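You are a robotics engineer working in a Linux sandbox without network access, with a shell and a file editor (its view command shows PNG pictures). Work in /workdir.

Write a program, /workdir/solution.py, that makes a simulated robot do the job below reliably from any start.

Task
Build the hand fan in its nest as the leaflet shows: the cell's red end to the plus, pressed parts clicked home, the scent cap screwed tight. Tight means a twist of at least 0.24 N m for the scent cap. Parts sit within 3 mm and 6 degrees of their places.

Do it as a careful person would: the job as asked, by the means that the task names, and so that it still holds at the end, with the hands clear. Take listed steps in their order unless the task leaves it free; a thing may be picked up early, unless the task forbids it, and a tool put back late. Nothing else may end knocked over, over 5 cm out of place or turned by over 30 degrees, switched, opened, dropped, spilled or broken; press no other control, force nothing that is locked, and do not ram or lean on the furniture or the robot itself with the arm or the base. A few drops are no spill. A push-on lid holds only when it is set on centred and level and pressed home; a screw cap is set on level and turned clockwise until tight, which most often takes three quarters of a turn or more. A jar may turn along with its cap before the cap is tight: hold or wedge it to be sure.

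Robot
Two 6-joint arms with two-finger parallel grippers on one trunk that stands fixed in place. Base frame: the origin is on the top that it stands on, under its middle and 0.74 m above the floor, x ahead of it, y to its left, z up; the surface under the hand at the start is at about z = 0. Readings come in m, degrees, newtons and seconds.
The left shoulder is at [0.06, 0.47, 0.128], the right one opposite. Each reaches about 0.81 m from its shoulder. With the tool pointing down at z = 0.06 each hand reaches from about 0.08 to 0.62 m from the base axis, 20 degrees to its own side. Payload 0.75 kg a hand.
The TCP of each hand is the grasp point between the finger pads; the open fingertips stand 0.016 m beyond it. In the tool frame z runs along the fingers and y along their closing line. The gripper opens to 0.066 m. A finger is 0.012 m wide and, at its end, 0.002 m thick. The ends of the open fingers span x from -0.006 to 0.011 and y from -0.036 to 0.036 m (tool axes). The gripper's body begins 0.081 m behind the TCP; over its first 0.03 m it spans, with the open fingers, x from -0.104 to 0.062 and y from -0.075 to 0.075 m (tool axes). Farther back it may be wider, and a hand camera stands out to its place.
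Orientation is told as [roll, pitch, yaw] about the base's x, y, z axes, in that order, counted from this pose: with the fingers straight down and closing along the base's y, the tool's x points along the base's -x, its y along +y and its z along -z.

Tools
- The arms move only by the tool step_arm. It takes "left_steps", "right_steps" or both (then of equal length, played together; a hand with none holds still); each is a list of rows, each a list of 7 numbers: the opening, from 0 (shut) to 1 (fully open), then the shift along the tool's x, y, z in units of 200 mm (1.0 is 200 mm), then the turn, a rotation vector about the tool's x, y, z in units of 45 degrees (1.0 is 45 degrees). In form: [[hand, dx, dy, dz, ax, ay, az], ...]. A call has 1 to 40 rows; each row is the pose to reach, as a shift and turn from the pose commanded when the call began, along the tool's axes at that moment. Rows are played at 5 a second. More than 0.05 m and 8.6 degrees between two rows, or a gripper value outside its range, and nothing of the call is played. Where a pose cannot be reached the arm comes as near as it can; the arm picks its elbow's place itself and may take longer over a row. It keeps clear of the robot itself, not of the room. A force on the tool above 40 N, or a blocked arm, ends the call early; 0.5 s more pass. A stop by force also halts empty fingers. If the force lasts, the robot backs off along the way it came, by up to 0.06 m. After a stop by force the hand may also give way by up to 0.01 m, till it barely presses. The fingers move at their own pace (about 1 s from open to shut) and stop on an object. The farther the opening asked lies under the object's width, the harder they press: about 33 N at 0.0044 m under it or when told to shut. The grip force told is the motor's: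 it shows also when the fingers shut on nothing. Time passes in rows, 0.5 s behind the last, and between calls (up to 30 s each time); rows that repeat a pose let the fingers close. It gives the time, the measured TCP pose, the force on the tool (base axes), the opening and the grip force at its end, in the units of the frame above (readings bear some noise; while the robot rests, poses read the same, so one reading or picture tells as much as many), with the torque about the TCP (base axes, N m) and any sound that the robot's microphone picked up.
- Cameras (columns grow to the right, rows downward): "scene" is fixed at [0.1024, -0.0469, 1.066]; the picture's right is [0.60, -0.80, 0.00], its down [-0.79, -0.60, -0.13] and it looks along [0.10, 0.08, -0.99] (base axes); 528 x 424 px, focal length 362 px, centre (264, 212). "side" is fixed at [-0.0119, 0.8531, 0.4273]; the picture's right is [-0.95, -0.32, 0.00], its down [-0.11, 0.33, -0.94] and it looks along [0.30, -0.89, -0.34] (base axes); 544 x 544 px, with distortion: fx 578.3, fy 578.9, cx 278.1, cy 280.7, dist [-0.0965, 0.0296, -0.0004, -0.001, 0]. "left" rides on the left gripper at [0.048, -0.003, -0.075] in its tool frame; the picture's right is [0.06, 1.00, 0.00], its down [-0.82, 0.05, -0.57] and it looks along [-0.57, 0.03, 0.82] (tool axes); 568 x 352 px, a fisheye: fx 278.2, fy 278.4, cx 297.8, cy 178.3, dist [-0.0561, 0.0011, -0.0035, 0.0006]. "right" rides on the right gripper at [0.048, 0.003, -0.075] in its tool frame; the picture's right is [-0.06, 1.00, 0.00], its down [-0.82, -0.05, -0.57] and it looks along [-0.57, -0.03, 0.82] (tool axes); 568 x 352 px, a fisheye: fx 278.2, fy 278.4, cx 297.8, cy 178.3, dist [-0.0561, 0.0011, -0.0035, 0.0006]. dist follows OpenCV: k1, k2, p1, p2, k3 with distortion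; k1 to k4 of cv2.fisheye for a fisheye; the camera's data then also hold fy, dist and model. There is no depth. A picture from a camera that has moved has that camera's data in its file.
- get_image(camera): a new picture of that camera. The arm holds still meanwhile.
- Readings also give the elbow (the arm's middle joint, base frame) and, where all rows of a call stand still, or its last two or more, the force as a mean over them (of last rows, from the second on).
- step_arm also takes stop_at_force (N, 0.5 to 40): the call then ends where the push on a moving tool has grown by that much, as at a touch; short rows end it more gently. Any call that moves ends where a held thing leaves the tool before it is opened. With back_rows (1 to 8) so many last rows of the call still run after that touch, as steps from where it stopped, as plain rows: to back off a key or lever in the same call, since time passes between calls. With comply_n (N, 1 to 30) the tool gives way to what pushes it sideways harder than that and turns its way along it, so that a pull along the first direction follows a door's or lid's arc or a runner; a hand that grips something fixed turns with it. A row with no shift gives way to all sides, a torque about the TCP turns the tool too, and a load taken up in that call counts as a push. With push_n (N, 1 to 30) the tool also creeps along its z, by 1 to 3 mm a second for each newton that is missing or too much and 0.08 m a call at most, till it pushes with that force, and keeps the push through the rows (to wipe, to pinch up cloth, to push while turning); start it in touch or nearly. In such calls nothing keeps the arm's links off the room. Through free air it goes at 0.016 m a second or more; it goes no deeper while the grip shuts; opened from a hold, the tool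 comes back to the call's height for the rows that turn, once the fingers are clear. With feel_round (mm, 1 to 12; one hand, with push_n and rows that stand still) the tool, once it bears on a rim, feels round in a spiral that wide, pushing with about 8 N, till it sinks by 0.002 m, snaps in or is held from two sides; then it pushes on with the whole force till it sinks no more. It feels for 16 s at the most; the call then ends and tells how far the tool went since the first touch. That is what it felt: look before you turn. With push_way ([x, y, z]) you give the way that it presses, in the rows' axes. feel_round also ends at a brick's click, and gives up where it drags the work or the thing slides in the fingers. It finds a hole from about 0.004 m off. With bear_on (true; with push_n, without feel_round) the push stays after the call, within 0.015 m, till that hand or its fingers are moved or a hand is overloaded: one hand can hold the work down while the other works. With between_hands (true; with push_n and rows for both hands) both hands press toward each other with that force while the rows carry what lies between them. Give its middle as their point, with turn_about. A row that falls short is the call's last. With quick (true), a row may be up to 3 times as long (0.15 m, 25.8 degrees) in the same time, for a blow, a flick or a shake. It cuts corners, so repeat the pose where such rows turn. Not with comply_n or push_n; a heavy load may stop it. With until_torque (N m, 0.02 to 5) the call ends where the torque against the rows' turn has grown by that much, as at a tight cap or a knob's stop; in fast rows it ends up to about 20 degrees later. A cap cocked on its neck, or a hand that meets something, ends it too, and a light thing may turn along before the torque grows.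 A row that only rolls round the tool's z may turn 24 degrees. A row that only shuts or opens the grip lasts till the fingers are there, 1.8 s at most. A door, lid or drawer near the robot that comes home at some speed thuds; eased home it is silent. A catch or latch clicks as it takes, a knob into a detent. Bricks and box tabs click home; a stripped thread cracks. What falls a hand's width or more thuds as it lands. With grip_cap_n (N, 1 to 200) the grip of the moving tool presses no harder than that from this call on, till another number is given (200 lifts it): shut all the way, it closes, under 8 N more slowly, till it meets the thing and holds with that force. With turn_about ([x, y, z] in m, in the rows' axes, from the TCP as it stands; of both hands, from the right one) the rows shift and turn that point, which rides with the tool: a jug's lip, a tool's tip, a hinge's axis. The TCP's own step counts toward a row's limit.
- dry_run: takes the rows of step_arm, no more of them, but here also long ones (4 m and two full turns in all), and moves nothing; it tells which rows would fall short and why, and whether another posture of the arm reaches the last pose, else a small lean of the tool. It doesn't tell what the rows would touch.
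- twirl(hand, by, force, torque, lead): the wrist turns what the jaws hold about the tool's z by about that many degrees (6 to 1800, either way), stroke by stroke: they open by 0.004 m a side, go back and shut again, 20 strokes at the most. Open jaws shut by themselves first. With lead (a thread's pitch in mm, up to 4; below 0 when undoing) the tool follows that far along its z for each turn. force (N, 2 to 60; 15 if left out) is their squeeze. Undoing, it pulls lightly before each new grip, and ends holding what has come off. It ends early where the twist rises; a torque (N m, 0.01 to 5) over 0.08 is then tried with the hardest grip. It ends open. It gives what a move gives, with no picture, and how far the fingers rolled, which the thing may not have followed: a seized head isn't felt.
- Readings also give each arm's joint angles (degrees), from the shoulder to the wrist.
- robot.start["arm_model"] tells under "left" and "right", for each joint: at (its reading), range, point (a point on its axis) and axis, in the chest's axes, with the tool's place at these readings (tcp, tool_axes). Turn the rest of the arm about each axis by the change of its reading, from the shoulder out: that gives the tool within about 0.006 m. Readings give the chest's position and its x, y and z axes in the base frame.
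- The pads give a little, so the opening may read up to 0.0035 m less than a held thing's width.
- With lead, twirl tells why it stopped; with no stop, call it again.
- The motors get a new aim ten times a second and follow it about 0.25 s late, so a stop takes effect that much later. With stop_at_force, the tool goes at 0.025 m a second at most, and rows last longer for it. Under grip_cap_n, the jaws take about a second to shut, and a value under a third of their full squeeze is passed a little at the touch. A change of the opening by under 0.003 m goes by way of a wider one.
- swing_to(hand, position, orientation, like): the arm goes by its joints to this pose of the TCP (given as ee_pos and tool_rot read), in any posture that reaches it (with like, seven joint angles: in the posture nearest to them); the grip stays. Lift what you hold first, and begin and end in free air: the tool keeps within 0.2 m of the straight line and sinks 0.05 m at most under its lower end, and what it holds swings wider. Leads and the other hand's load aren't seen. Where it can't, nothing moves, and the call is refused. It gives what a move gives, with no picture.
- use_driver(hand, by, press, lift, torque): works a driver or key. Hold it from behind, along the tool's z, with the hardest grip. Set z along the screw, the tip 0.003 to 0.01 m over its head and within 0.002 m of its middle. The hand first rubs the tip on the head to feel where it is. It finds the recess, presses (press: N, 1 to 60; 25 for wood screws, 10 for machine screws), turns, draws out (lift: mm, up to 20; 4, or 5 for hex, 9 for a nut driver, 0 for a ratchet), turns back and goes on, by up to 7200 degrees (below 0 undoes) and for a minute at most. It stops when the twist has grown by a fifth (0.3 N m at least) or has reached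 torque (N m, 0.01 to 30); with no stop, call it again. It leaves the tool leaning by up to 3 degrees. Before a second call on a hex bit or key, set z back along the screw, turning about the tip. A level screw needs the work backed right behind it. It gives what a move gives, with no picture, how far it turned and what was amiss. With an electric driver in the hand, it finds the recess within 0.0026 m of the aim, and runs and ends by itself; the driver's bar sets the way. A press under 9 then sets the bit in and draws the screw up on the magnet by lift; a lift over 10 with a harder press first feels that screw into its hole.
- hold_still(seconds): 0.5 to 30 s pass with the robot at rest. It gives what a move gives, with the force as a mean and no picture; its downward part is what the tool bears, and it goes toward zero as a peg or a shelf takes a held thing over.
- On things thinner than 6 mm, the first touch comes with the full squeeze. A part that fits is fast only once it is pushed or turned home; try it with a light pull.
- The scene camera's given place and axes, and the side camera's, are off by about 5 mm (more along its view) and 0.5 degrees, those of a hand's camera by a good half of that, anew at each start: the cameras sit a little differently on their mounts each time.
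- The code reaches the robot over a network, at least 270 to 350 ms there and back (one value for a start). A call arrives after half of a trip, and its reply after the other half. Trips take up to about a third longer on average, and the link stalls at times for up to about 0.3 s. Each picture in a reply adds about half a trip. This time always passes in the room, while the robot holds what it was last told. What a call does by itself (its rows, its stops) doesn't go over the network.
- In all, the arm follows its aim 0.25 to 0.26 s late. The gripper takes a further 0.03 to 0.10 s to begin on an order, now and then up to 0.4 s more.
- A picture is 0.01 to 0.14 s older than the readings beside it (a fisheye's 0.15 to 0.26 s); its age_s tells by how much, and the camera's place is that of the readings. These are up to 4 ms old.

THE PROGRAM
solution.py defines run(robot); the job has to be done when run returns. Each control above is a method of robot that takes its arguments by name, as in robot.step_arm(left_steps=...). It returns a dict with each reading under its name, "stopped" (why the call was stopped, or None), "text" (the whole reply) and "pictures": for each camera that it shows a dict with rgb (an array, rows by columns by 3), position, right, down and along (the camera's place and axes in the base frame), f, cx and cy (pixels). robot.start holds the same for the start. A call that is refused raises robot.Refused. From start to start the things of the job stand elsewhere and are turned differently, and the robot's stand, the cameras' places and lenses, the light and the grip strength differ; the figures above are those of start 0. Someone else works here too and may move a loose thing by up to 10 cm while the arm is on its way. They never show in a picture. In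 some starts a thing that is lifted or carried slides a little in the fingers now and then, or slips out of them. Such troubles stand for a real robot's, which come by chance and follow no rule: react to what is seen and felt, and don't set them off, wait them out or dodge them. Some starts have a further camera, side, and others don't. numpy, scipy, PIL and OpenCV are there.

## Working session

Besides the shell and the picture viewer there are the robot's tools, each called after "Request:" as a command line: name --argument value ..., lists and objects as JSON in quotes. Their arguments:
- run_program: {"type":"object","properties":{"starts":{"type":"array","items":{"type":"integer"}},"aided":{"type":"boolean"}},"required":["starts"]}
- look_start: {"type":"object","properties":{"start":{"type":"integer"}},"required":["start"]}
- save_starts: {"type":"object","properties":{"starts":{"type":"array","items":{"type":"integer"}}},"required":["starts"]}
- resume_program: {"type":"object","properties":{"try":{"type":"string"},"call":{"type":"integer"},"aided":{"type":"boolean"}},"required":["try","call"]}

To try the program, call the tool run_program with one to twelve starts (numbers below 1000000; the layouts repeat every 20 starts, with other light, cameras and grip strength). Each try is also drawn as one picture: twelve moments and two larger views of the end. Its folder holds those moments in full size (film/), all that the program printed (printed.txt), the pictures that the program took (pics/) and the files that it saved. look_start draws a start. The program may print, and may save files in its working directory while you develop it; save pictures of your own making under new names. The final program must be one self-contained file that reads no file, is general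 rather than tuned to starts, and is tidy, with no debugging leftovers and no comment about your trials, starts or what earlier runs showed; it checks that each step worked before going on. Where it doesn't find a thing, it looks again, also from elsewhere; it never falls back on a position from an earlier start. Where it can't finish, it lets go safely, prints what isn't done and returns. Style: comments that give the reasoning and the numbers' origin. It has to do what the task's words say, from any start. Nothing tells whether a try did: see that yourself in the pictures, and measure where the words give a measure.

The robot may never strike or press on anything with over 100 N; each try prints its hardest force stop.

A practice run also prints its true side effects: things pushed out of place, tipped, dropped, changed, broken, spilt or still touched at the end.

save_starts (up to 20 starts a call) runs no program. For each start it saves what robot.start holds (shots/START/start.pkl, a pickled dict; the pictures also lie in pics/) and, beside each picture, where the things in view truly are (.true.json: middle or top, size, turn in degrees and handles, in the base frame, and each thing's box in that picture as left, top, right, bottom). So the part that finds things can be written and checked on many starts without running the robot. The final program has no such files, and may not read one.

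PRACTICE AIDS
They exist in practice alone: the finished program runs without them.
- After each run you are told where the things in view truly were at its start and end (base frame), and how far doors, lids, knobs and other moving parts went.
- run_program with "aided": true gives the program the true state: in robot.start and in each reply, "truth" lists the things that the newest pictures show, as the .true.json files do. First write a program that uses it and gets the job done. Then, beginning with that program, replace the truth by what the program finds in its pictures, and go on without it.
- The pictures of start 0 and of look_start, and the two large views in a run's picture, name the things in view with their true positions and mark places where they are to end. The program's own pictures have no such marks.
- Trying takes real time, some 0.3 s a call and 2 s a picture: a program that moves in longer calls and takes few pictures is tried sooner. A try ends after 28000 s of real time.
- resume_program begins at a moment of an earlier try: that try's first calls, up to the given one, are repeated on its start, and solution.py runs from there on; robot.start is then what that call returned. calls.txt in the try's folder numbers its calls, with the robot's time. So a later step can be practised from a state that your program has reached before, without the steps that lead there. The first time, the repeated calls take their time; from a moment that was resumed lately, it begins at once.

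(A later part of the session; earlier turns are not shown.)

```bash
cd /workdir; cat src/30_vision* src/40_arm* 
```

```text
# --------------------------------------------------------------------------------------
# Pictures, and fitting a shape's edges to them.
# --------------------------------------------------------------------------------------

class Lens:
    """OpenCV's fisheye or radial model, as the picture's data name it."""

    def __init__(self, picture):
        self.focal = np.array([picture["f"], picture.get("fy", picture["f"])], float)
        self.centre = np.array([picture["cx"], picture["cy"]], float)
        self.fisheye = picture.get("model") == "fisheye"
        self.k = np.array(picture.get("dist", np.zeros(5)), float)

    def project(self, points):
        x, y, z, k = points[..., 0], points[..., 1], points[..., 2], self.k
        if self.fisheye:
            r = np.hypot(x, y) + 1e-9
            angle = np.minimum(np.arctan2(r, z), 1.5)
            a2 = angle * angle
            gain = angle * (1 + a2 * (k[0] + a2 * (k[1] + a2 * (k[2] + a2 * k[3])))) / r
        else:
            z = np.maximum(z, 1.0)
            r2 = np.minimum((x * x + y * y) / (z * z), 1.5)
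            gain = (1 + r2 * (k[0] + r2 * (k[1] + r2 * k[4]))) / z
        return np.stack([x * gain, y * gain], -1) * self.focal + self.centre


def sample(image, pixels, mode=cv2.INTER_LINEAR):
    """The image's values at an array of (column, row) places; 0 outside it."""
    flat = np.asarray(pixels, np.float32).reshape(-1, 2)
    padded = np.zeros((-(-max(len(flat), 1) // 1024) * 1024, 2), np.float32)
    padded[:len(flat)] = flat
    values = cv2.remap(image, padded.reshape(-1, 1024, 2), None, mode)
    return values.reshape((-1,) + image.shape[2:])[:len(flat)].reshape(
        pixels.shape[:-1] + image.shape[2:])


class Fit:
    """A pose found in a picture, its covariance, and how well the edges bear it out."""

    def __init__(self, place, covariance, support, count):
        self.place, self.covariance, self.support, self.count = place, covariance, support, count


class View:
    """One picture. Poses handed to its methods are those of a shape in the camera's frame."""

    def __init__(self, picture, camera):
        self.lens = Lens(picture)
        self.camera = camera  # the camera's pose in the base frame
        self.rgb = np.asarray(picture["rgb"])[..., :3]
        self.image = cv2.GaussianBlur(self.rgb.astype(np.float32), (0, 0), 0.6)
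        self.usable = np.zeros(self.rgb.shape[:2], np.uint8)
        self.usable[3:-3, 3:-3] = 1

    def shows(self, points):
        pixels = self.lens.project(points)
        return (sample(self.usable, pixels, cv2.INTER_NEAREST) > 0) & (points[..., 2] > 10)

    def tints(self, points):
        """Log red over green, blue over green, and green at some points, less the mat's own.

        The green mat fills most of any picture of the bench, and so cancels cast and brightness.
        """
        logs = np.log(self.image + 12)
        tints = np.dstack([logs[..., 0] - logs[..., 1], logs[..., 2] - logs[..., 1], logs[..., 1]])
        mat = (tints[..., 0] < -0.3) & (tints[..., 1] < 0) & (self.usable > 0)
        mat = np.median(tints[mat], 0) if mat.sum() > 500 else (-0.66, -0.26, 4.7)
        return sample(tints, self.lens.project(points)) - mat

    def visible_edges(self, shape, place, screens=()):
        """The shape's edges that neither it nor the (shape, pose) pairs in `screens` hide."""
        eye = inverse(place)[:3, 3]
        edges = shape.edges_from(eye)
        edges = edges[self.shows(apply(place, edges[:, :3]))]
        edges = edges[~shape.hides(edges[:, :3], eye)]
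        for other, other_place in screens:
            back = inverse(other_place)
            edges = edges[~other.hides(apply(back @ place, edges[:, :3]), back[:3, 3])]
        return edges

    def trace(self, edges, place):
        """Pixels of the edges, and unit normals that point to each edge's left face."""
        points = apply(place, edges[:, :3])
        pixels = self.lens.project(points)
        along = unit(self.lens.project(points + 0.1 * edges[:, 3:6] @ place[:3, :3].T) - pixels)
        return pixels, np.c_[along[:, 1], -along[:, 0]]

    def steps(self, pixels, normals, signs, reach):
        """Offset and height of the best colour step within `reach` px along each normal."""
        offsets = np.arange(-reach - 1, reach + 1.01, 0.5)
        line = pixels[:, None] + normals[:, None] * offsets[:, None]
        along = normals[:, None, ::-1] * (1.2, -1.2)
        profile = sum(sample(self.image, line + k * along) for k in (-1, 0, 1)) / 3
        slope = profile[:, 2:] - profile[:, :-2]
        height = np.linalg.norm(slope, axis=2) / np.sqrt(3)
        offsets, middle = offsets[2:-2], height[:, 1:-1]
        merit = np.sqrt(middle) * np.exp(-0.5 * (offsets / (0.7 * reach)) ** 2)
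        merit *= (middle >= height[:, 2:]) & (middle > height[:, :-2])
        merit *= slope[:, 1:-1].sum(2) * signs[:, None] >= 0
        best, rows = merit.argmax(1), np.arange(len(pixels))
        a, b, c = (height[rows, best + k] for k in range(3))
        peak = np.clip(0.25 * (a - c) / np.minimum(a - 2 * b + c, -1e-6), -0.25, 0.25)
        return offsets[best] + peak, np.where(merit.max(1) > 0, b, 0)

    def refine(self, shape, place, prior, covariance, screens=(), reaches=(5, 4, 3, 2, 2)):
        """Gauss-Newton fit of the edges from `place` on, held by a Gaussian prior."""
        stiffness = np.linalg.inv(covariance)
        edges = self.visible_edges(shape, place, screens)
        if len(edges) < 8:
            return Fit(prior, covariance, 0.0, len(edges))
        for reach in reaches:
            pixels, normals = self.trace(edges, place)
            offsets, heights = self.steps(pixels, normals, edges[:, 6], reach)
            found = pixels + normals * offsets[:, None]
            # Steps under 2.5 grey levels are grain; from 12 on a step counts in full.
            trust = np.clip((heights - 2.5) / 9.5, 0, 1)
            scale = max(0.4, reach / 5)
            for _ in range(3):
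                points = apply(place, edges[:, :3])
                pixels = self.lens.project(points)
                error = ((found - pixels) * normals).sum(1)
                slide = np.stack([((self.lens.project(points + 0.01 * axis) - pixels)
                                   * normals).sum(1) / 0.01 for axis in place[:3, :3].T], 1)
                jacobian = np.c_[slide, np.cross(edges[:, :3], slide)]
                # Neighbouring samples share their errors, hence twice the scale as deviation.
                weight = trust / (1 + (error / scale) ** 2) / (2 * scale) ** 2
                normal = jacobian.T @ (jacobian * weight[:, None]) + stiffness
                pull = jacobian.T @ (weight * error) - stiffness @ to_twist(inverse(prior) @ place)
                place = place @ from_twist(np.linalg.solve(normal, pull))
        # A few edges fit almost anywhere, so fewer than 25 cannot give full support.
        support = np.sum((np.abs(error) < 0.9) & (heights > 4)) / max(len(edges), 25)
        return Fit(place, np.linalg.inv(normal), support, len(edges))

    def search(self, shape, place, reach, yaws=(0.0,), screens=(), keep=3):
        """The level shifts (within `reach` mm) and turns of `place` that meet the most edges."""
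        blurred = cv2.GaussianBlur(self.image, (0, 0), 1.1)
        gradient = np.dstack([cv2.Sobel(blurred, cv2.CV_32F, 1, 0) / 8,
                              cv2.Sobel(blurred, cv2.CV_32F, 0, 1) / 8])
        pitch = 2.0 * np.linalg.norm(place[:3, 3]) / self.lens.focal[0]  # 2 px on the shape
        line = np.arange(-(reach // pitch), reach // pitch + 1) * pitch
        shifts = np.array([(x, y, 0) for x in line for y in line])
        results = []
        for yaw in yaws:
            turned = place @ level(yaw=yaw)
            edges = self.visible_edges(shape, turned, screens)
            if len(edges) < 8:
                continue
            edges = edges[::len(edges) // 120 + 1]
            _, normals = self.trace(edges, turned)
            pixels = self.lens.project(apply(turned, edges[:, :3])
                                       + (shifts @ place[:3, :3].T)[:, None])
            slope = (sample(gradient[..., :3].copy(), pixels) * normals[:, :1]
                     + sample(gradient[..., 3:].copy(), pixels) * normals[:, 1:])
            height = np.linalg.norm(slope, axis=2) * (slope.sum(2) * edges[:, 6] >= 0)
            merit = (height / (height + 10)).mean(1).reshape(len(line), -1).astype(np.float32)
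            peaks = np.flatnonzero(merit >= cv2.dilate(merit, np.ones((3, 3))))
            for index in peaks[np.argsort(-merit.flat[peaks])[:keep]]:
                results.append((merit.flat[index], place @ level(*shifts[index], yaw)))
        return [found for _, found in sorted(results, key=lambda r: -r[0])[:keep]]


# --------------------------------------------------------------------------------------
# The arm. All motion is planned in joint angles, where sag and friction are simple.
# --------------------------------------------------------------------------------------

FULL_OPENING = 66.0
FINGERTIP = np.array([3.8, 0.0, 16.0])  # middle of the two fingertips in the tool frame
# N mm of torque for each radian between a joint and its command, from pressing on the table.
JOINT_STIFFNESS = np.array([200e3, 200e3, 220e3, 60e3, 68e3, 17e3])


class Interrupted(Exception):
    """A move ended early, or the arm is not where it was sent."""


class Chain:
    """Forward and inverse kinematics from the robot's own arm model."""

    JOINTS = [0, 1, 3, 4, 5, 6]  # the third of the seven listed joints is a dummy

    def __init__(self, model, chest):
        self.home = np.radians(model["at"])[self.JOINTS]
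        self.limits = np.radians(model["range"])[self.JOINTS]
        self.points = apply(chest, 1000 * np.array(model["point"])[self.JOINTS])
        self.axes = unit(np.array(model["axis"])[self.JOINTS]) @ chest[:3, :3].T
        self.tool = chest @ pose(nearest_rotation(np.transpose(model["tool_axes"])),
                                 1000 * np.array(model["tcp"]))
        self.shoulder = self.points[1]

    def frames(self, q):
        """The tool's pose, and each joint's axis and a point on it."""
        rotation, shift = np.eye(3), np.zeros(3)
        axes, points = np.empty((6, 3)), np.empty((6, 3))
        for k in range(6):
            axes[k], points[k] = rotation @ self.axes[k], rotation @ self.points[k] + shift
            rotation = rotation @ rotation_of(self.axes[k] * (q[k] - self.home[k]))
            shift = points[k] - rotation @ self.points[k]
        return pose(rotation, shift) @ self.tool, axes, points

    def forward(self, q):
        return self.frames(q)[0]

    def jacobian(self, q):
        tool, axes, points = self.frames(q)
        return tool, np.vstack([np.cross(axes, tool[:3, 3] - points).T, axes.T])

    def solve(self, goal, q):
        """The joint angles for `goal` that are reached from q; None if there are none."""
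        q = np.array(q, float)
        scale = np.array([1, 1, 1, 200, 200, 200])
        for _ in range(25):
            tool, jacobian = self.jacobian(q)
            error = scale * np.r_[goal[:3, 3] - tool[:3, 3],
                                  vector_of(goal[:3, :3] @ tool[:3, :3].T)]
            if np.abs(error).max() < 0.005:
                return q
            jacobian = jacobian * scale[:, None]
            step = np.linalg.solve(jacobian.T @ jacobian + 4 * np.eye(6), jacobian.T @ error)
            q += step * min(1.0, 0.5 / np.abs(step).max())
            q[2] = max(q[2], 2 * DEG)  # the elbow bends one way only
        return None


class Arm:
    """`q` are the joint angles as the motors read them; the links stand at q + `zero_error`."""

    def __init__(self, robot, side, clicks):
        self.robot, self.side = robot, side
        self.sign = 1 if side == "left" else -1
        start = robot.start
        chest = pose(nearest_rotation(np.transpose(start["chest axes"])),
                     1000 * np.array(start["chest position"]))
        self.chain = Chain(start["arm_model"][side], chest)
        self.zero_error = np.zeros(6)
        self.mount = None          # the camera's pose in the tool frame
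        self.opening = FULL_OPENING
        self.learnt = np.zeros((6, 2))  # what the model lacks of each joint's sag and friction
        self.forget_sag()
        self.bearing = np.zeros(6)      # the share of the command that presses down
        self.clicks = clicks            # catches that were heard to "snap" in or "pop" out
        self.load = None                # (part, its pose in the tool frame)
        self.read(start)
        self.command, self.in_step = self.q.copy(), False

    # ---- state

    def read(self, reply):
        side = self.side
        rotation = Rotation.from_euler("xyz", reply[side + "_tool_rot"], degrees=True).as_matrix()
        reading = pose(rotation @ DOWN, 1000 * np.array(reply[side + "_ee_pos"]))
        # Joints (to 0.1 degrees) and pose (to 0.1 mm and degrees) together give q more finely.
        q = np.radians(reply[side + "_joint angles"])[Chain.JOINTS]
        tool, jacobian = self.chain.jacobian(q)
        error = np.r_[reading[:3, 3] - tool[:3, 3], vector_of(reading[:3, :3] @ tool[:3, :3].T)]
        weighted = jacobian.T * np.repeat([1, 1 / DEG ** 2], 3)
        self.q = q + np.linalg.solve(weighted @ jacobian + np.eye(6) / DEG ** 2, weighted @ error)
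        self.force = np.array(reply.get(side + "_mean force", reply[side + "_force"]))
        self.torque = np.array(reply[side + "_torque"])
        self.width = 1000 * reply[side + "_width"]
        self.squeeze = reply[side + "_grasp_force"]
        for line in reply["text"].splitlines():
            if line.startswith("heard:"):
                self.clicks += re.findall("snap|pop", line)
        self.reply = reply

    def last_heard(self, click):
        return self.clicks[-1:] == [click]

    def tool(self, q=None):
        return self.chain.forward((self.q if q is None else q) + self.zero_error)

    def reach(self, goal, q):
        """Joint angles for a pose, in the posture of q; None if out of range."""
        q = self.chain.solve(goal, q + self.zero_error)
        if q is None or (q < self.chain.limits[:, 0] + 5 * DEG).any() or (
                q > self.chain.limits[:, 1] - 5 * DEG).any():
            return None
        return q - self.zero_error

    def near(self, goal, q=None):
        q = self.reach(goal, self.q if q is None else q)
        if q is None:
            raise Interrupted("a pose is out of reach")
        return q

    def posture(self, goal):
        """Joint angles for a pose with the elbow up and the wrist down; None if out of range."""
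        wrist = goal[:3, 3] - 200 * goal[:3, 2] - self.chain.shoulder  # 200 mm behind the TCP
        if np.linalg.norm(wrist) > 600:
            return None
        home, q = self.chain.tool, self.chain.home.copy()
        reach = home[:3, 3] - self.chain.shoulder
        swing = wrapped(np.arctan2(wrist[1], wrist[0]) - np.arctan2(reach[1], reach[0]))
        q[0] += swing * np.sign(self.chain.axes[0, 2])
        roll = yaw_of(goal @ pose(DOWN)) - yaw_of(home @ pose(DOWN)) - swing
        q[5] = wrapped(q[5] + roll * np.sign(self.chain.axes[5, 2]))
        q = self.chain.solve(goal, q)
        if q is None:
            return None
        q[5] = wrapped(q[5])
        room = np.minimum(q - self.chain.limits[:, 0], self.chain.limits[:, 1] - q)
        return q - self.zero_error if room.min() > 12 * DEG and q[4] > 12 * DEG else None

    # ---- sag and friction

    def lead(self, q, way):
        """How far the command must lie beyond q for joints that come from the side `way`."""
        tool, _, points = self.chain.frames(q)
        out = np.linalg.norm((tool[:3, 3] - points[1])[:2])
        # Measured in free air: the shoulder's sag and friction grow with the reach.
        sag = np.array([0, -0.0029 * (out - 90), -0.5, 0, 0, 0])
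        friction = np.array([0.22, 0.15 - 0.35 * sag[1], 0.3, 0.2, 0.1, 0.35])
        return sag * DEG + self.learnt[:, 0] + way * np.maximum(friction * DEG + self.learnt[:, 1], 0)

    def forget_sag(self):
        self.learnt[:, 0] = 0
        self.doubt = np.tile(np.diag([0.2 * DEG, 0.15 * DEG]) ** 2, (6, 1, 1))

    def learn(self, miss, way, travel):
        """Kalman update after a free move: friction stays, the sag changes with the posture."""
        for k in np.flatnonzero(travel > 0.1 * DEG):
            doubt, row = self.doubt[k], np.array([1, way[k]])
            doubt[0, 0] += (0.02 * DEG + 0.004 * travel.max()) ** 2
            gain = doubt @ row / (row @ doubt @ row + (0.13 * DEG) ** 2)
            self.learnt[k] += gain * np.clip(miss[k], -0.5 * DEG, 0.5 * DEG)  # more is a touch
            doubt -= np.outer(gain, row @ doubt)

    def send(self, commands, openings=None, **options):
        """Play joint commands as rows, at most 40 to a call."""
        openings = [self.opening] * len(commands) if openings is None else openings
        for first in range(0, len(commands), 40):
            back, rows = inverse(self.chain.forward(self.command)), []
            for command, opening in list(zip(commands, openings))[first:first + 40]:
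                twist = to_twist(back @ self.chain.forward(command))
                rows.append([float(np.clip(opening / FULL_OPENING, 0, 1)),
                             *(twist[:3] / 200).tolist(), *(twist[3:] / (45 * DEG)).tolist()])
            self.order(self.robot.step_arm, **{self.side + "_steps": rows}, **options)
            self.command, self.opening = np.array(command), opening

    def order(self, control, **arguments):
        try:
            self.read(control(**arguments))
        except self.robot.Refused as refusal:
            raise Interrupted(f"the robot refuses a move ({refusal})") from None
        if self.reply["stopped"]:
            # After an early end, the commanded pose that rows count from is only roughly known.
            self.command, self.bearing = self.q + self.lead(self.q, 0), np.zeros(6)
            self.in_step = False
            raise Interrupted(self.reply["stopped"])

    def follow(self, path, force=None, **options):
        """Go through joint angles, each joint's command leading it by its sag and friction.

        Near or in touch, give a force: the tool then also bears straight down with so many N.
        """
        before, command = self.q, self.command - self.bearing
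        self.bearing = -(force or 0) * self.chain.jacobian(path[-1])[1][2] / JOINT_STIFFNESS
        anchor, way, commands = before.copy(), np.zeros(6), []
        for q in path:
            moves = np.abs(q - anchor) > 0.04 * DEG  # the others keep their command, and so stay
            way[moves], anchor[moves] = np.sign(q - anchor)[moves], q[moves]
            command = np.where(moves, q + self.lead(q, way), command)
            commands.append(command + self.bearing)
        self.send(commands if options.get("quick") else self.spaced(commands), **options)
        miss = path[-1] - self.q
        if force is None:
            if np.abs(miss).max() > 2.5 * DEG:
                self.in_step = False
                raise Interrupted("the arm did not get where it was sent")
            self.learn(miss, way, np.abs(self.q - before))

    def spaced(self, commands, shift=42.0, turn=7.5 * DEG):
        """The commands, with more put between them where a row would be too long."""
        rows, last = [], self.command
        for command in commands:
            count = 1
            while True:
                steps = np.linspace(last, command, count + 1)
                poses = [self.chain.forward(step) for step in steps]
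                twists = np.array([to_twist(inverse(a) @ b) for a, b in zip(poses, poses[1:])])
                excess = max(np.linalg.norm(twists[:, :3], axis=1).max() / shift,
                             np.linalg.norm(twists[:, 3:], axis=1).max() / turn)
                if excess <= 1:
                    break
                count = max(count + 1, int(count * excess))
            rows += list(steps[1:])
            last = command
        return rows

    # ---- moves

    def swing(self, q):
        """Go by the robot's own joint move, after which the commanded pose is known again."""
        command = q + self.lead(q, np.sign(q - self.q))
        goal = self.chain.forward(command)
        angles = Rotation.from_matrix(goal[:3, :3] @ DOWN).as_euler("xyz", degrees=True)
        self.order(self.robot.swing_to, hand=self.side, position=(goal[:3, 3] / 1000).tolist(),
                   orientation=angles.tolist(), like=np.degrees(np.insert(command, 2, 0)).tolist())
        self.command, self.bearing, self.in_step = command, np.zeros(6), True

    def straight(self, goal, step=12.0):
        """Joint angles along the straight line from the tool to `goal`."""
        start = self.tool()
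        shift, turn = goal[:3, 3] - start[:3, 3], vector_of(goal[:3, :3] @ start[:3, :3].T)
        count = int(max(np.linalg.norm(shift) / step, np.linalg.norm(turn) / (6 * DEG))) + 1
        path = [self.q]
        for part in np.arange(1, count + 1) / count:
            path.append(self.near(pose(rotation_of(turn * part) @ start[:3, :3],
                                       start[:3, 3] + shift * part), path[-1]))
        return path[1:]

    def slide(self, goal, force=None):
        self.follow(self.straight(goal), force)

    def miss(self, goal, point=FINGERTIP):
        return apply(goal, point) - apply(self.tool(), point)

    def settle(self, goal, across, up, point=FINGERTIP):
        """Creep up on a pose: each move ends about 0.5 mm off, but the reading tells where.

        A stretched arm sticks and slips by a millimetre or more, so the demands ease with time.
        """
        for count in range(13):
            miss = self.miss(goal, point)
            turn = np.linalg.norm(vector_of(goal[:3, :3] @ self.tool()[:3, :3].T))
            off = max(np.hypot(*miss[:2]) / across, abs(miss[2]) / up, turn / (0.8 * DEG))
            if off < max(1, count / 4):
                return True
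            if count in (4, 8) and off > 2.5:  # a joint that sticks teaches nothing: start afresh
                self.forget_sag()
                self.slide(shifted(goal, z=6))
            self.slide(goal)
        return False

    def bear_down(self, goal, most, deepest, done=lambda: False):
        """Sink toward a pose, harder whenever the hand stops, up to `most` N; returns its height."""
        force, height = 0, -self.miss(goal)[2]
        while force <= most and height > deepest and not done():
            self.slide(shifted(goal, z=height - 2), force)
            before, height = height, -self.miss(goal)[2]
            force += 2 * (before - height < 0.6)
        return height

    def jaws(self, opening, **options):
        self.send([self.command] * 2, [opening] * 2, **options)

    def rest(self):
        """Let the arm come to rest: a hand camera's picture is up to 0.26 s old."""
        self.send([self.command])
```

```bash
cd /workdir; cat src/50_hand* src/60_site* src/65_survey*
```

```text
# --------------------------------------------------------------------------------------
# The hand: how it looks to its own camera, and the room it takes up.
# --------------------------------------------------------------------------------------

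# One finger of the shut gripper in the tool frame, from its outline in the hand cameras.
TIP_NEAR, TIP_FAR, ROOT_FAR = (8.7, -0.15, 16), (-1.1, -0.15, 16), (-21.6, 5.55, -40)
TIP_BACK, MIDDLE_BACK = (8.7, 1.85, 16), (14.85, 15.3, -15)
FINGER_OUTLINE = [TIP_NEAR, TIP_FAR, ROOT_FAR, (-32, 8, -66), (-30, 50, -75), (20, 90, -75),
                  (28, 34, -52), (27, 29, -47), (19, 24, -36), TIP_BACK, TIP_NEAR]


def both_fingers(points, width):
    points = np.asarray(points, float) + (0, width / 2, 0)
    return points, points * (1, -1, 1)


def finger_shape(width):
    shape = Shape()
    for a, b in ((TIP_NEAR, TIP_FAR), (TIP_FAR, ROOT_FAR), (TIP_BACK, MIDDLE_BACK)):
        for points in both_fingers(np.linspace(a, b, 21)[1:-1], width):
            shape.curve(points)
    return shape


def mask_fingers(view, mount, width):
    outline = np.vstack([np.linspace(a, b, 8) for a, b in zip(FINGER_OUTLINE, FINGER_OUTLINE[1:])])
    mask = np.zeros_like(view.usable)
    for points in both_fingers(outline, width):
        pixels = view.lens.project(apply(inverse(mount), points))
        cv2.fillPoly(mask, [np.round(pixels).astype(np.int32)], 1)
    view.usable[cv2.dilate(mask, np.ones((7, 7), np.uint8)) > 0] = 0


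# Boxes round the gripper's rail, its camera, the bracket opposite that, and the wrist.
HAND_BOXES = (((-24, -75, -100), (24, 75, -72)), ((30, -12, -92), (62, 12, -66)),
              ((-115, -24, -140), (-24, 24, -98)), ((-36, -36, -235), (36, 36, -110)))
HAND_BODY = np.vstack([list(itertools.product(*(np.linspace(a, b, (b - a) // 37 + 2)
                                                for a, b in zip(*box)))) for box in HAND_BOXES])


def finger_points(width):
    sections = ((16, -2.0, 9.5, 0, 2.2), (-15, -13, 15, 3, 15.3), (-45, -24, 27, 6, 29))
    corners = np.array([[(x, y, z) for x in (x0, (x0 + x1) / 2, x1) for y in (y0, y1)]
                        for z, x0, x1, y0, y1 in sections])
    finger = np.vstack([np.linspace(corners[0], corners[1], 9),
                        np.linspace(corners[1], corners[2], 4)[1:]]).reshape(-1, 3)
    return np.vstack(both_fingers(finger, width))


def hand_points(arm):
    """Points all over the hand and what it holds, in the tool frame."""
    if arm.load is None:
        return np.vstack([HAND_BODY, finger_points(arm.opening)])
    part, held = arm.load
    return np.vstack([HAND_BODY, finger_points(part.width), apply(held, part.points)])


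def take_picture(arm):
    arm.rest()
    picture = arm.robot.get_image(camera=arm.side)["pictures"][arm.side]
    if arm.mount is None:  # the picture's data tell the mount as it was drawn up
        axes = np.transpose([picture["right"], picture["down"], picture["along"]])
        arm.mount = inverse(arm.chain.forward(arm.q)) @ pose(
            nearest_rotation(axes), 1000 * np.array(picture["position"]))
    view = View(picture, arm.tool() @ arm.mount)
    rows, columns = np.indices(view.usable.shape)
    middle = np.array(view.usable.shape) / 2
    view.usable[np.hypot(rows - middle[0], columns - middle[1]) > 262] = 0  # the lens's rim
    return view


def look(arm):
    view = take_picture(arm)
    mask_fingers(view, arm.mount, arm.width)
    return view


def calibrate_camera(arm):
    """The camera sits a few mm off its mount; the fingers' outlines tell how."""
    place = None
    for opening in (12.0, 38.0, FULL_OPENING):
        arm.jaws(opening)
        view, fingers = take_picture(arm), finger_shape(arm.width)
        if place is None:
            place = inverse(arm.mount)
            carry = adjoint(arm.mount)
            covariance = carry @ spread(3, 3, 0.25, 0.25) @ carry.T
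            starts = [found for z in (-6, -3, 0, 3, 6)
                      for found in view.search(fingers, place @ level(z=z), 8, keep=1)]
        fit = max((view.refine(fingers, start, place, covariance, reaches=(4, 3, 2, 2))
                   for start in starts), key=lambda f: f.support)
        place, covariance, starts = fit.place, fit.covariance, [fit.place]
    arm.mount = inverse(place)
    return fit.support



# --------------------------------------------------------------------------------------
# The site: what stands where, and how the arms' readings err.
# --------------------------------------------------------------------------------------

PLATE_TOP = 10.0  # the shell's head lies on the nest's plate
STAND = Shape().tube(0, 52, 0, 40).tube(0, 25, 0, 900)  # the robot's own pole


class Site:
    def __init__(self, robot):
        self.clicks = []
        self.arms = [Arm(robot, side, self.clicks) for side in ("left", "right")]
        self.parts = parts_of_the_fan()
        self.nest = None
        self.fixtures = [(STAND, np.eye(4))]  # what is neither a part nor the nest
        self.sightings = []  # of the nest: (arm, joint angles, Fit in the camera's frame)
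        self.surveys = 0
        self.faults = []       # what has gone wrong for good
        self.upset = False     # whether a step has broken off, and the hands are to recover
        self.in_doubt = False  # whether something may have moved since the last survey

    def work(self):
        """The nest with the parts that are in it, in the shell's frame."""
        shape = Shape().add(nest_shape(), level(z=-9.0), edges=not self.parts[0].fitted)
        for part in self.parts:
            if part.fitted:
                shape.add(part.shape, part.seat, edges=part.looks <= 1)
        return shape

    def work_place(self):
        return self.nest @ level(z=PLATE_TOP)

    def obstacles(self, without=None):
        loose = [(part.shape, part.place) for part in self.parts
                 if part.place is not None and part is not without]
        work = [] if self.nest is None else [(self.work(), self.work_place())]
        return loose + work + self.fixtures

    def calibrate(self):
        """Find the joints' zero errors with which the nest stands still and lies level."""
        noise = spread(0.7, 0.7, 0.25, 0.25)  # what zero errors alone do not explain

        def errors(x):
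            zeros = {"left": x[:6], "right": x[6:12]}
            rows = [x[:12] / (2.5 * DEG)]
            for arm, q, fit in self.sightings:
                seen = arm.chain.forward(q + zeros[arm.side]) @ arm.mount @ fit.place
                error = to_twist(inverse(level(x[12], x[13], PLATE_TOP, x[14])) @ seen)
                rows.append(np.linalg.solve(np.linalg.cholesky(fit.covariance + noise), error))
            return np.concatenate(rows)

        start = np.r_[self.arms[0].zero_error, self.arms[1].zero_error,
                      self.nest[:2, 3], yaw_of(self.nest)]
        result = least_squares(errors, start, x_scale=[DEG] * 12 + [3, 3, DEG],
                               loss="soft_l1", f_scale=2, max_nfev=12)
        self.arms[0].zero_error, self.arms[1].zero_error = result.x[:6], result.x[6:12]
        self.nest = level(*result.x[12:14], 0, result.x[14])


def clearance(points, obstacles):
    """The least distance from the points to the obstacles, counted up to 40 mm."""
    least = 40.0
    for shape, place in obstacles:
        local = apply(inverse(place), points)
        low, high = shape.bounds()
        local = local[((local > low - least) & (local < high + least)).all(1)]
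        if len(local):
            least = min(least, shape.distance(local).min())
    return least


def body_room(tool, obstacles):
    points = apply(tool, HAND_BODY)
    return min(clearance(points, obstacles), points[:, 2].min())


def find(view, shape, expected, covariance, reach=0.0, yaws=(0.0,), heights=(0.0,), screens=()):
    """The best fit of a shape near its expected pose in the base frame."""
    back = inverse(view.camera)
    prior, screens = back @ expected, [(other, back @ place) for other, place in screens]
    fits = [view.refine(shape, prior, prior, covariance, screens)]
    for z in heights if reach else ():
        for start in view.search(shape, prior @ level(z=z), reach, yaws, screens):
            fits.append(view.refine(shape, start, start @ level(z=-z), covariance, screens))
    return max(fits, key=lambda fit: fit.support)


# --------------------------------------------------------------------------------------
# Ways through free air.
# --------------------------------------------------------------------------------------

CARRY_HEIGHT = 50.0  # nothing that lies loose on the bench is taller than 34 mm


def bare_way(arm, start, goal, obstacles):
    """The corners of a way across the bench that takes the load over other things least."""
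    cells = np.mgrid[0:700:10, -600:600:10, 5:6].reshape(3, -1).T
    gaps = np.min([shape.distance(apply(inverse(place), cells)) for shape, place in obstacles], 0)
    over = np.clip((min(arm.load[0].radius, 45) + 20 - gaps) / 20, 0, 1)
    toll = np.float32(1 + 10 * over).reshape(70, 120)
    nodes = np.mgrid[130:540:30, -450:451:30].reshape(2, -1).T
    out = np.linalg.norm(nodes - arm.chain.shoulder[:2], axis=1)
    nodes = np.vstack([goal[:2, 3], start[:2, 3],
                       nodes[(out > 220) & (out < 570) & (np.linalg.norm(nodes, axis=1) > 170)]])
    legs = nodes - nodes[:, None]
    lengths = np.linalg.norm(legs, axis=2)
    along = nodes[:, None, None] + legs[:, :, None] * np.linspace(0.025, 0.975, 20)[:, None]
    costs = sample(toll, (along[..., ::-1] + (600, 0)) / 10).mean(2) * lengths + 15  # 15 a corner
    _, onward = shortest_path(costs * (lengths < 250), indices=0, return_predecessors=True)
    corners, node = [], onward[1]
    while node > 0:
        corners.append(nodes[node])
        node = onward[node]
    return corners


def crossing(arm, q, goal, q_goal, corners=()):
    """Joint angles along straight lines on which a held part stays level; None if out of reach."""
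    start = arm.tool(q)
    turn = goal[:3, :3] @ start[:3, :3].T
    rough = (q_goal - q)[[0, 5]] @ np.sign(arm.chain.axes[[0, 5], 2])
    yaw = rough + wrapped(yaw_of(turn) - rough)
    rest = vector_of(rotation_of([0, 0, -yaw]) @ turn)
    height = max(start[2, 3], goal[2, 3])
    points = np.array([start[:3, 3], *((x, y, height) for x, y in corners), goal[:3, 3]])
    gone = np.r_[0, np.linalg.norm(np.diff(points, axis=0), axis=1).cumsum()]
    count = int(max(gone[-1] / 30, abs(yaw) / (7 * DEG), np.linalg.norm(rest) / (5 * DEG))) + 1
    path = [q]
    for part in np.arange(1, count + 1) / count:
        rotation = rotation_of([0, 0, yaw * part]) @ rotation_of(rest * part) @ start[:3, :3]
        place = [np.interp(part * gone[-1], gone, values) for values in points.T]
        q = arm.reach(pose(rotation, place), path[-1])
        if q is None:
            return None
        path.append(q)
    return path[1:] if np.abs(path[-1] - q_goal).max() < DEG else None


def route(arm, goal, obstacles):
    """Up, across and down to `goal`, as low as keeps 12 mm clear of everything."""
    points, start, q_goal = hand_points(arm), arm.tool(), arm.posture(goal)
    if q_goal is None:
        raise Interrupted("a pose is out of reach")

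    def raised(place, height):
        return shifted(place, z=max(0, height - apply(place, points)[:, 2].min()))

    def drawn(place, anchor, distance):
        way = (anchor - place[:3, 3])[:2]
        return shifted(place, *unit(way) * min(distance, np.linalg.norm(way) / 2))

    # Nearer to the shoulder the arm can go higher; amid its half of the bench it has most room.
    detours = [(arm.chain.shoulder, distance, ()) for distance in (0, 60, 140)]
    detours += [((300, 200 * arm.sign, 0), distance, ()) for distance in (60, 140)]
    if arm.load is not None:
        detours.insert(0, (arm.chain.shoulder, 0, bare_way(arm, start, goal, obstacles)))
    for (*detour, corners), height in itertools.product(detours, CARRY_HEIGHT + np.arange(5) * 20):
        first, last = raised(start, height), raised(goal, height)
        path = [arm.q]
        stops = [first, drawn(first, *detour), drawn(last, *detour), last, goal]
        for index, stop in enumerate(stops):
            q = arm.posture(stop) if index >= 2 else arm.reach(stop, path[-1])
            leg = None if q is None else crossing(arm, path[-1], stop, q, corners * (index == 2))
            if leg is None or (0 < index < 4 and min(
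                    clearance(apply(arm.tool(step), points), obstacles) for step in leg) < 12):
                break
            path += [step for step in leg if np.abs(step - path[-1]).max() > 1e-4]
        else:
            return path[1:] or path
    raise Interrupted("there is no free way for the hand")


def strain(arm, goal):
    """How awkward a pose is, with room to rise above it: 0 when easy, inf when out of reach."""
    q = arm.posture(shifted(goal, z=70))
    if q is None or arm.posture(goal) is None:
        return np.inf
    bend, roll = q[2] / DEG, abs(q[5]) / DEG
    # A stretched arm moves in jerks; a folded one brings the wrist close to its own base.
    if not 25 < bend < 150:
        return np.inf
    return max(0, (55 - bend) / 15) ** 2 + max(0, (bend - 130) / 15) ** 2 + (roll / 150) ** 4


def travel(site, arm, goal):
    arm.follow(route(arm, goal, site.obstacles()))


def parking_place(arm):
    return pose(pointing(0, 0), (250, 440 * arm.sign, 200))


def park(site, arm):
    if np.linalg.norm(arm.miss(parking_place(arm))) > 30:
        travel(site, arm, parking_place(arm))


def aimed(arm, target, yaw, lean, distance):
    """The tool pose from which the camera has `target` in the middle of its picture."""
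    rotation = pointing(yaw, lean)
    return pose(rotation, target - rotation @ apply(arm.mount, (0, 0, distance)))


def sight_nest(site, arm):
    """Look at the nest from several sides; the differences show the joints' zero errors."""
    middle, count = apply(site.nest, (-50, 0, 10)), 0
    out = np.arctan2(*(middle - arm.chain.shoulder)[1::-1])
    for turn, distance in ((0, 230), (-55, 170), (55, 170), (0, 150), (-30, 200), (30, 200)):
        goals = [aimed(arm, middle, out + turn * DEG, lean * DEG, distance + back)
                 for back in (0, 50, 100) for lean in (-15, 0, 15, 25)]
        goals = [goal for goal in goals if strain(arm, shifted(goal, z=-40)) < 2
                 and apply(goal, FINGERTIP)[2] > 60
                 and clearance(apply(goal, hand_points(arm)), site.obstacles()) > 25]
        if not goals or count == 4:
            continue
        travel(site, arm, goals[0])
        # Until the first sighting, the camera may be some centimetres from where it is read.
        search = (14,) if count else (40, np.radians([-5, 0, 5]), (-16, -8, 0, 8, 16))
        view = look(arm)
        fit = find(view, site.work(), site.work_place(), spread(10, 8, 3, 3), *search)
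        note("nest", arm, view, site.work(), fit, site.work_place())
        if fit.support > 0.55:
            site.sightings.append((arm, arm.q.copy(), fit))
            site.calibrate()
            count += 1
    log("  zero", np.degrees(arm.zero_error), site.nest[:2, 3])
    if count < 2:
        raise Interrupted(f"the {arm.side} hand's camera does not make out the nest")


# --------------------------------------------------------------------------------------
# The survey: a map of the bench from the hand cameras, and what lies where on it.
# --------------------------------------------------------------------------------------

class Map:
    """The bench from above, 2.5 mm to a cell, each cell mostly from the camera nearest to it."""

    CORNER, SIZE, CELL = np.array([-20.0, -700.0]), (320, 540), 2.5

    def __init__(self, views):
        self.views = views
        self.points = np.dstack([*(np.indices(self.SIZE) * self.CELL + self.CORNER[:, None, None]),
                                 np.full(self.SIZE, 10.0)]).astype(np.float32)
        total, weights = 0, 1e-12
        for view in views:
            points = np.float32(apply(inverse(view.camera), self.points))
            inward = np.minimum(cv2.distanceTransform(view.usable, cv2.DIST_L2, 3), 12)
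            weight = (sample(inward, view.lens.project(points)) * (points[..., 2] > 0)
                      * (300 / np.linalg.norm(points, axis=2)) ** 12)
            total, weights = total + view.tints(points) * weight[..., None], weights + weight
        self.tints = np.float32(total / weights[..., None])
        # The mat's own sheen takes it up to 0.7 of the straight way to grey.
        red, blue = self.tints[..., 0] / GREY[0], self.tints[..., 1] / GREY[1]
        self.unknown = (red > 0.7) | (np.abs(blue - red) > 0.45)

    def explain(self, shape, place):
        """Strike a thing that has been found off the map."""
        gap = shape.distance(apply(inverse(place), self.points[self.unknown]) * (1, 1, 0.8))
        self.unknown[self.unknown] = gap > 3

    def matches(self, shape, like, yaws, count):
        """The (merit, pose) pairs at which a shape covers most likeness with bare mat around it."""
        half = int(np.linalg.norm(np.abs(shape.bounds()).max(0)[:2]) / self.CELL) + 6
        x, y = (np.indices((2 * half + 1,) * 2).reshape(2, -1) - half) * self.CELL
        gap = np.min([shape.distance(np.c_[x, y, 0 * x + z]) for z in (1, 5, 10, 16)], 0)
        gap = np.float32(gap.reshape(2 * half + 1, -1))
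        merits = []
        for yaw in yaws:
            turned = cv2.warpAffine(gap, cv2.getRotationMatrix2D((half, half), yaw / DEG, 1),
                                    gap.shape, borderValue=99)
            inside, around = (cv2.filter2D(np.float32(layer), -1, np.float32(zone / zone.sum()))
                              for layer, zone in ((like, turned <= 0),
                                                  (self.unknown, (turned > 4) & (turned < 11))))
            merits.append(inside - around)
        merit, best = np.max(merits, 0), np.argmax(merits, 0)
        peaks = np.argwhere((merit >= cv2.dilate(merit, np.ones((11, 11)))) & (merit > 0.1))
        peaks = sorted(map(tuple, peaks), key=lambda cell: -merit[cell])[:count]
        return [(merit[cell], level(*self.points[cell][:2], 0, yaws[best[cell]])) for cell in peaks]

    def likeness(self, tint):
        like = np.zeros(self.SIZE)
        like[self.unknown] = likeness(self.tints[self.unknown], tint)
        return like

    def views_of(self, shape, place):
        """The two views that show most of a shape from nearest by."""
        def worth(view):
            points = apply(inverse(view.camera) @ place, shape.edges[:, :3])
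            return view.shows(points).mean() ** 2 / np.linalg.norm(points.mean(0))
        return sorted(self.views, key=worth, reverse=True)[:2]


def likeness(tints, tint):
    """From 0 to 1, how well tints match a part's; a sheen may wash out half of its colour."""
    washed = np.r_[np.add(tint[:2], GREY) / 2, tint[2]]
    return np.max([np.exp(-0.5 * (((tints - shade) / (0.14, 0.14, 0.4)) ** 2).sum(-1))
                   for shade in np.linspace(tint, washed, 3)], 0)


class Clutter:
    """Whatever else is on the mat, taken to be 30 mm tall. It serves as a Shape for clearance."""

    def __init__(self, bench):
        # What sticks out by under 10 mm is the parallax of something known.
        taken = cv2.morphologyEx(np.uint8(bench.unknown), cv2.MORPH_OPEN, np.ones((5, 5)))
        self.gap = np.minimum(cv2.distanceTransform(1 - taken, cv2.DIST_L2, 5) * Map.CELL, 99)

    def bounds(self):
        return np.r_[Map.CORNER, 0], np.r_[Map.CORNER + np.multiply(Map.SIZE, Map.CELL), 30]

    def distance(self, points):
        cells = (points[:, 1::-1] - Map.CORNER[::-1]) / Map.CELL
        return np.hypot(sample(self.gap, cells), np.maximum(points[:, 2] - 30, 0))


def turned_right(part, sightings):
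    """Of the turns that give a part the same outline, the one that its mark bears out.

    `sightings` are (view, the part's pose in that view's frame).
    """
    if part.mark is None:
        return np.eye(4)
    spot, weights = part.mark
    patch = spot + 1.5 * np.array([(0, 0, 0), (1, 0, 0), (-1, 0, 0), (0, 1, 0), (0, -1, 0)])

    def evidence(yaw):
        values = []
        for view, place in sightings:
            place = place @ level(yaw=yaw)
            seen = view.shows(apply(place, patch)) & ~part.shape.hides(patch, inverse(place)[:3, 3])
            values += list(view.tints(apply(place, patch))[seen] @ weights)
        return np.mean(values or [0])
    log("      mark", part.name, np.array([evidence(yaw) for yaw in part.grip_yaws]))
    return level(yaw=max(part.grip_yaws, key=evidence))


def identify(bench, part):
    """Where a part lies: the match on the map that its edges in the pictures bear out best."""
    # Much else on the bench is grey, so a grey part has to fit better than a coloured one.
    best = 0.75 + 0.5 * likeness(np.r_[GREY, part.tint[2]], part.tint), None
    for merit, place in bench.matches(part.shape, bench.likeness(part.tint), part.yaws(10), 5):
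        if merit + 1 < best[0]:
            break
        views = bench.views_of(part.shape, place)
        ray = place[:3, 3] - views[0].camera[:3, 3]  # the map is drawn 10 mm above the bench
        place = shifted(place, *ray[:2] / ray[2] * min(0, np.median(part.points[:, 2]) - 10))
        place = place @ turned_right(part, [(view, inverse(view.camera) @ place) for view in views])
        yaws = np.radians([-12, -6, -3, 0, 3, 6, 12] if part.looks else [0])
        fits = [find(view, part.shape, place, spread(5, 3, 1, 5), 9 + part.radius / 12, yaws)
                for view in views]
        view, fit = max(zip(views, fits), key=lambda pair: pair[1].support)
        log("     ", part.name, "merit %.2f" % merit, place[:2, 3], np.array([f.support for f in fits]))
        if merit + fit.support > best[0] and fit.support > 0.4:
            seen = view.camera @ fit.place
            turn = turned_right(part, [(view, fit.place) for view, fit in zip(views, fits)])
            best = merit + fit.support, level(*seen[:2, 3], 0, yaw_of(seen)) @ turn
    return best[1]


def locate_nest(bench):
    """The nest's pose, from pictures whose cameras may yet be some degrees off; or None."""
    shape, yaws = nest_shape(), np.radians([-12, -8, -4, 0, 4, 8, 12])
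    for _, place in bench.matches(shape, bench.likeness(GREY + (0.65,)), yaws * 2, 6):
        for view in bench.views_of(shape, place):
            fit = find(view, shape, place, spread(10, 10, 3, 3), 40, yaws, (-16, 0, 16))
            log("      nest", place[:2, 3], fit.support, fit.count)
            if fit.support > 0.6 and fit.count > 150:
                seen = view.camera @ fit.place
                return level(*seen[:2, 3], 0, yaw_of(seen))
    return None


def tall_things(bench, nest):
    """The leaflet, as the widest straight foot behind the nest, and the wall behind the bench."""
    ahead = bench.points[..., 0] - nest[0, 3]
    wall = bench.unknown[:, np.abs(bench.points[0, :, 1]) < 450].mean(1) > 0.9
    wall = bench.points[wall & (ahead[:, 0] > 150), 0, 0].min(initial=1000)
    foot = bench.matches(Shape().box(0, 16, -212, 212, 0, 20),
                         bench.unknown & (ahead > 0) & (bench.points[..., 0] < wall - 40)
                         & (np.abs(bench.points[..., 1] - nest[1, 3]) < 400),
                         np.radians(np.arange(-12, 12.1, 1.5)), 1)
    return [(leaflet_shape(), place) for _, place in foot] + [
        (Shape().box(wall, wall + 200, -900, 900, 0, 900), np.eye(4))]


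# The tool's x, y and lean for a hand's pictures: from 215 mm up they cover its half of the bench.
SURVEY = ((220, 330, -24), (180, 130, -15), (300, 110, -10), (350, 120, 8),
          (390, 380, 20), (370, 390, 2), (320, 370, -12))


def survey(site):
    """Pictures of the whole bench as (arm, joint angles, view), each time from other places."""
    shift = ((0, 0, 0), (-30, 45, 0), (0, -35, -25))[site.surveys % 3]
    site.surveys += 1
    shots = []
    for arm in site.arms:
        park(site, arm)
    for arm in site.arms:
        arm.opening = FULL_OPENING
        for x, y, lean in SURVEY:
            place = np.add((x, y, 215), shift) * (1, arm.sign, 1)
            travel(site, arm, pose(pointing(0, lean * DEG), place))
            shots.append((arm, arm.q.copy(), look(arm)))
            note("survey", arm, shots[-1][2], None, None, None)
        park(site, arm)
    return shots


def take_stock(site, shots):
    """Note where the loose parts and everything else lie."""
    for arm, q, view in shots:
        view.camera = arm.tool(q) @ arm.mount  # with the joints' zero errors as now known
    bench = Map([view for _, _, view in shots])
    bench.explain(site.work(), site.work_place())
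    tall = tall_things(bench, site.nest)
    for part in site.parts:
        if not part.fitted:
            # One that sits askew on the work is not on the map; one that is missed may still be there.
            found = identify(bench, part) if part.place is None or part.place[2, 3] < 8 else None
            if found is not None and (part.place is None or apart(found, part.place) > 8):
                part.place = found  # otherwise a close-up may already have told its place better
            log("   found", part.name, None if part.place is None else (part.place[:2, 3], round(yaw_of(part.place) / DEG)))
            if part.place is not None:
                bench.explain(part.shape, part.place)
    site.fixtures = [(STAND, np.eye(4)), (Clutter(bench), np.eye(4))] + tall
    site.in_doubt = False


def set_up(site):
    """Find the nest, calibrate both arms on it, and find the parts."""
    for arm in site.arms:
        if not arm.in_step:
            arm.swing(arm.posture(parking_place(arm)))
        park(site, arm)
        calibrate_camera(arm)
        arm.zero_error = np.zeros(6)
    shots = survey(site)
    bench = Map([view for _, _, view in shots])
    site.nest, site.sightings = locate_nest(bench), []
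    if site.nest is None:
        raise Interrupted("it is not to be seen")
    site.fixtures = [(STAND, np.eye(4))] + tall_things(bench, site.nest)
    for arm in site.arms:
        sight_nest(site, arm)
        park(site, arm)
    take_stock(site, shots)
    return True
```

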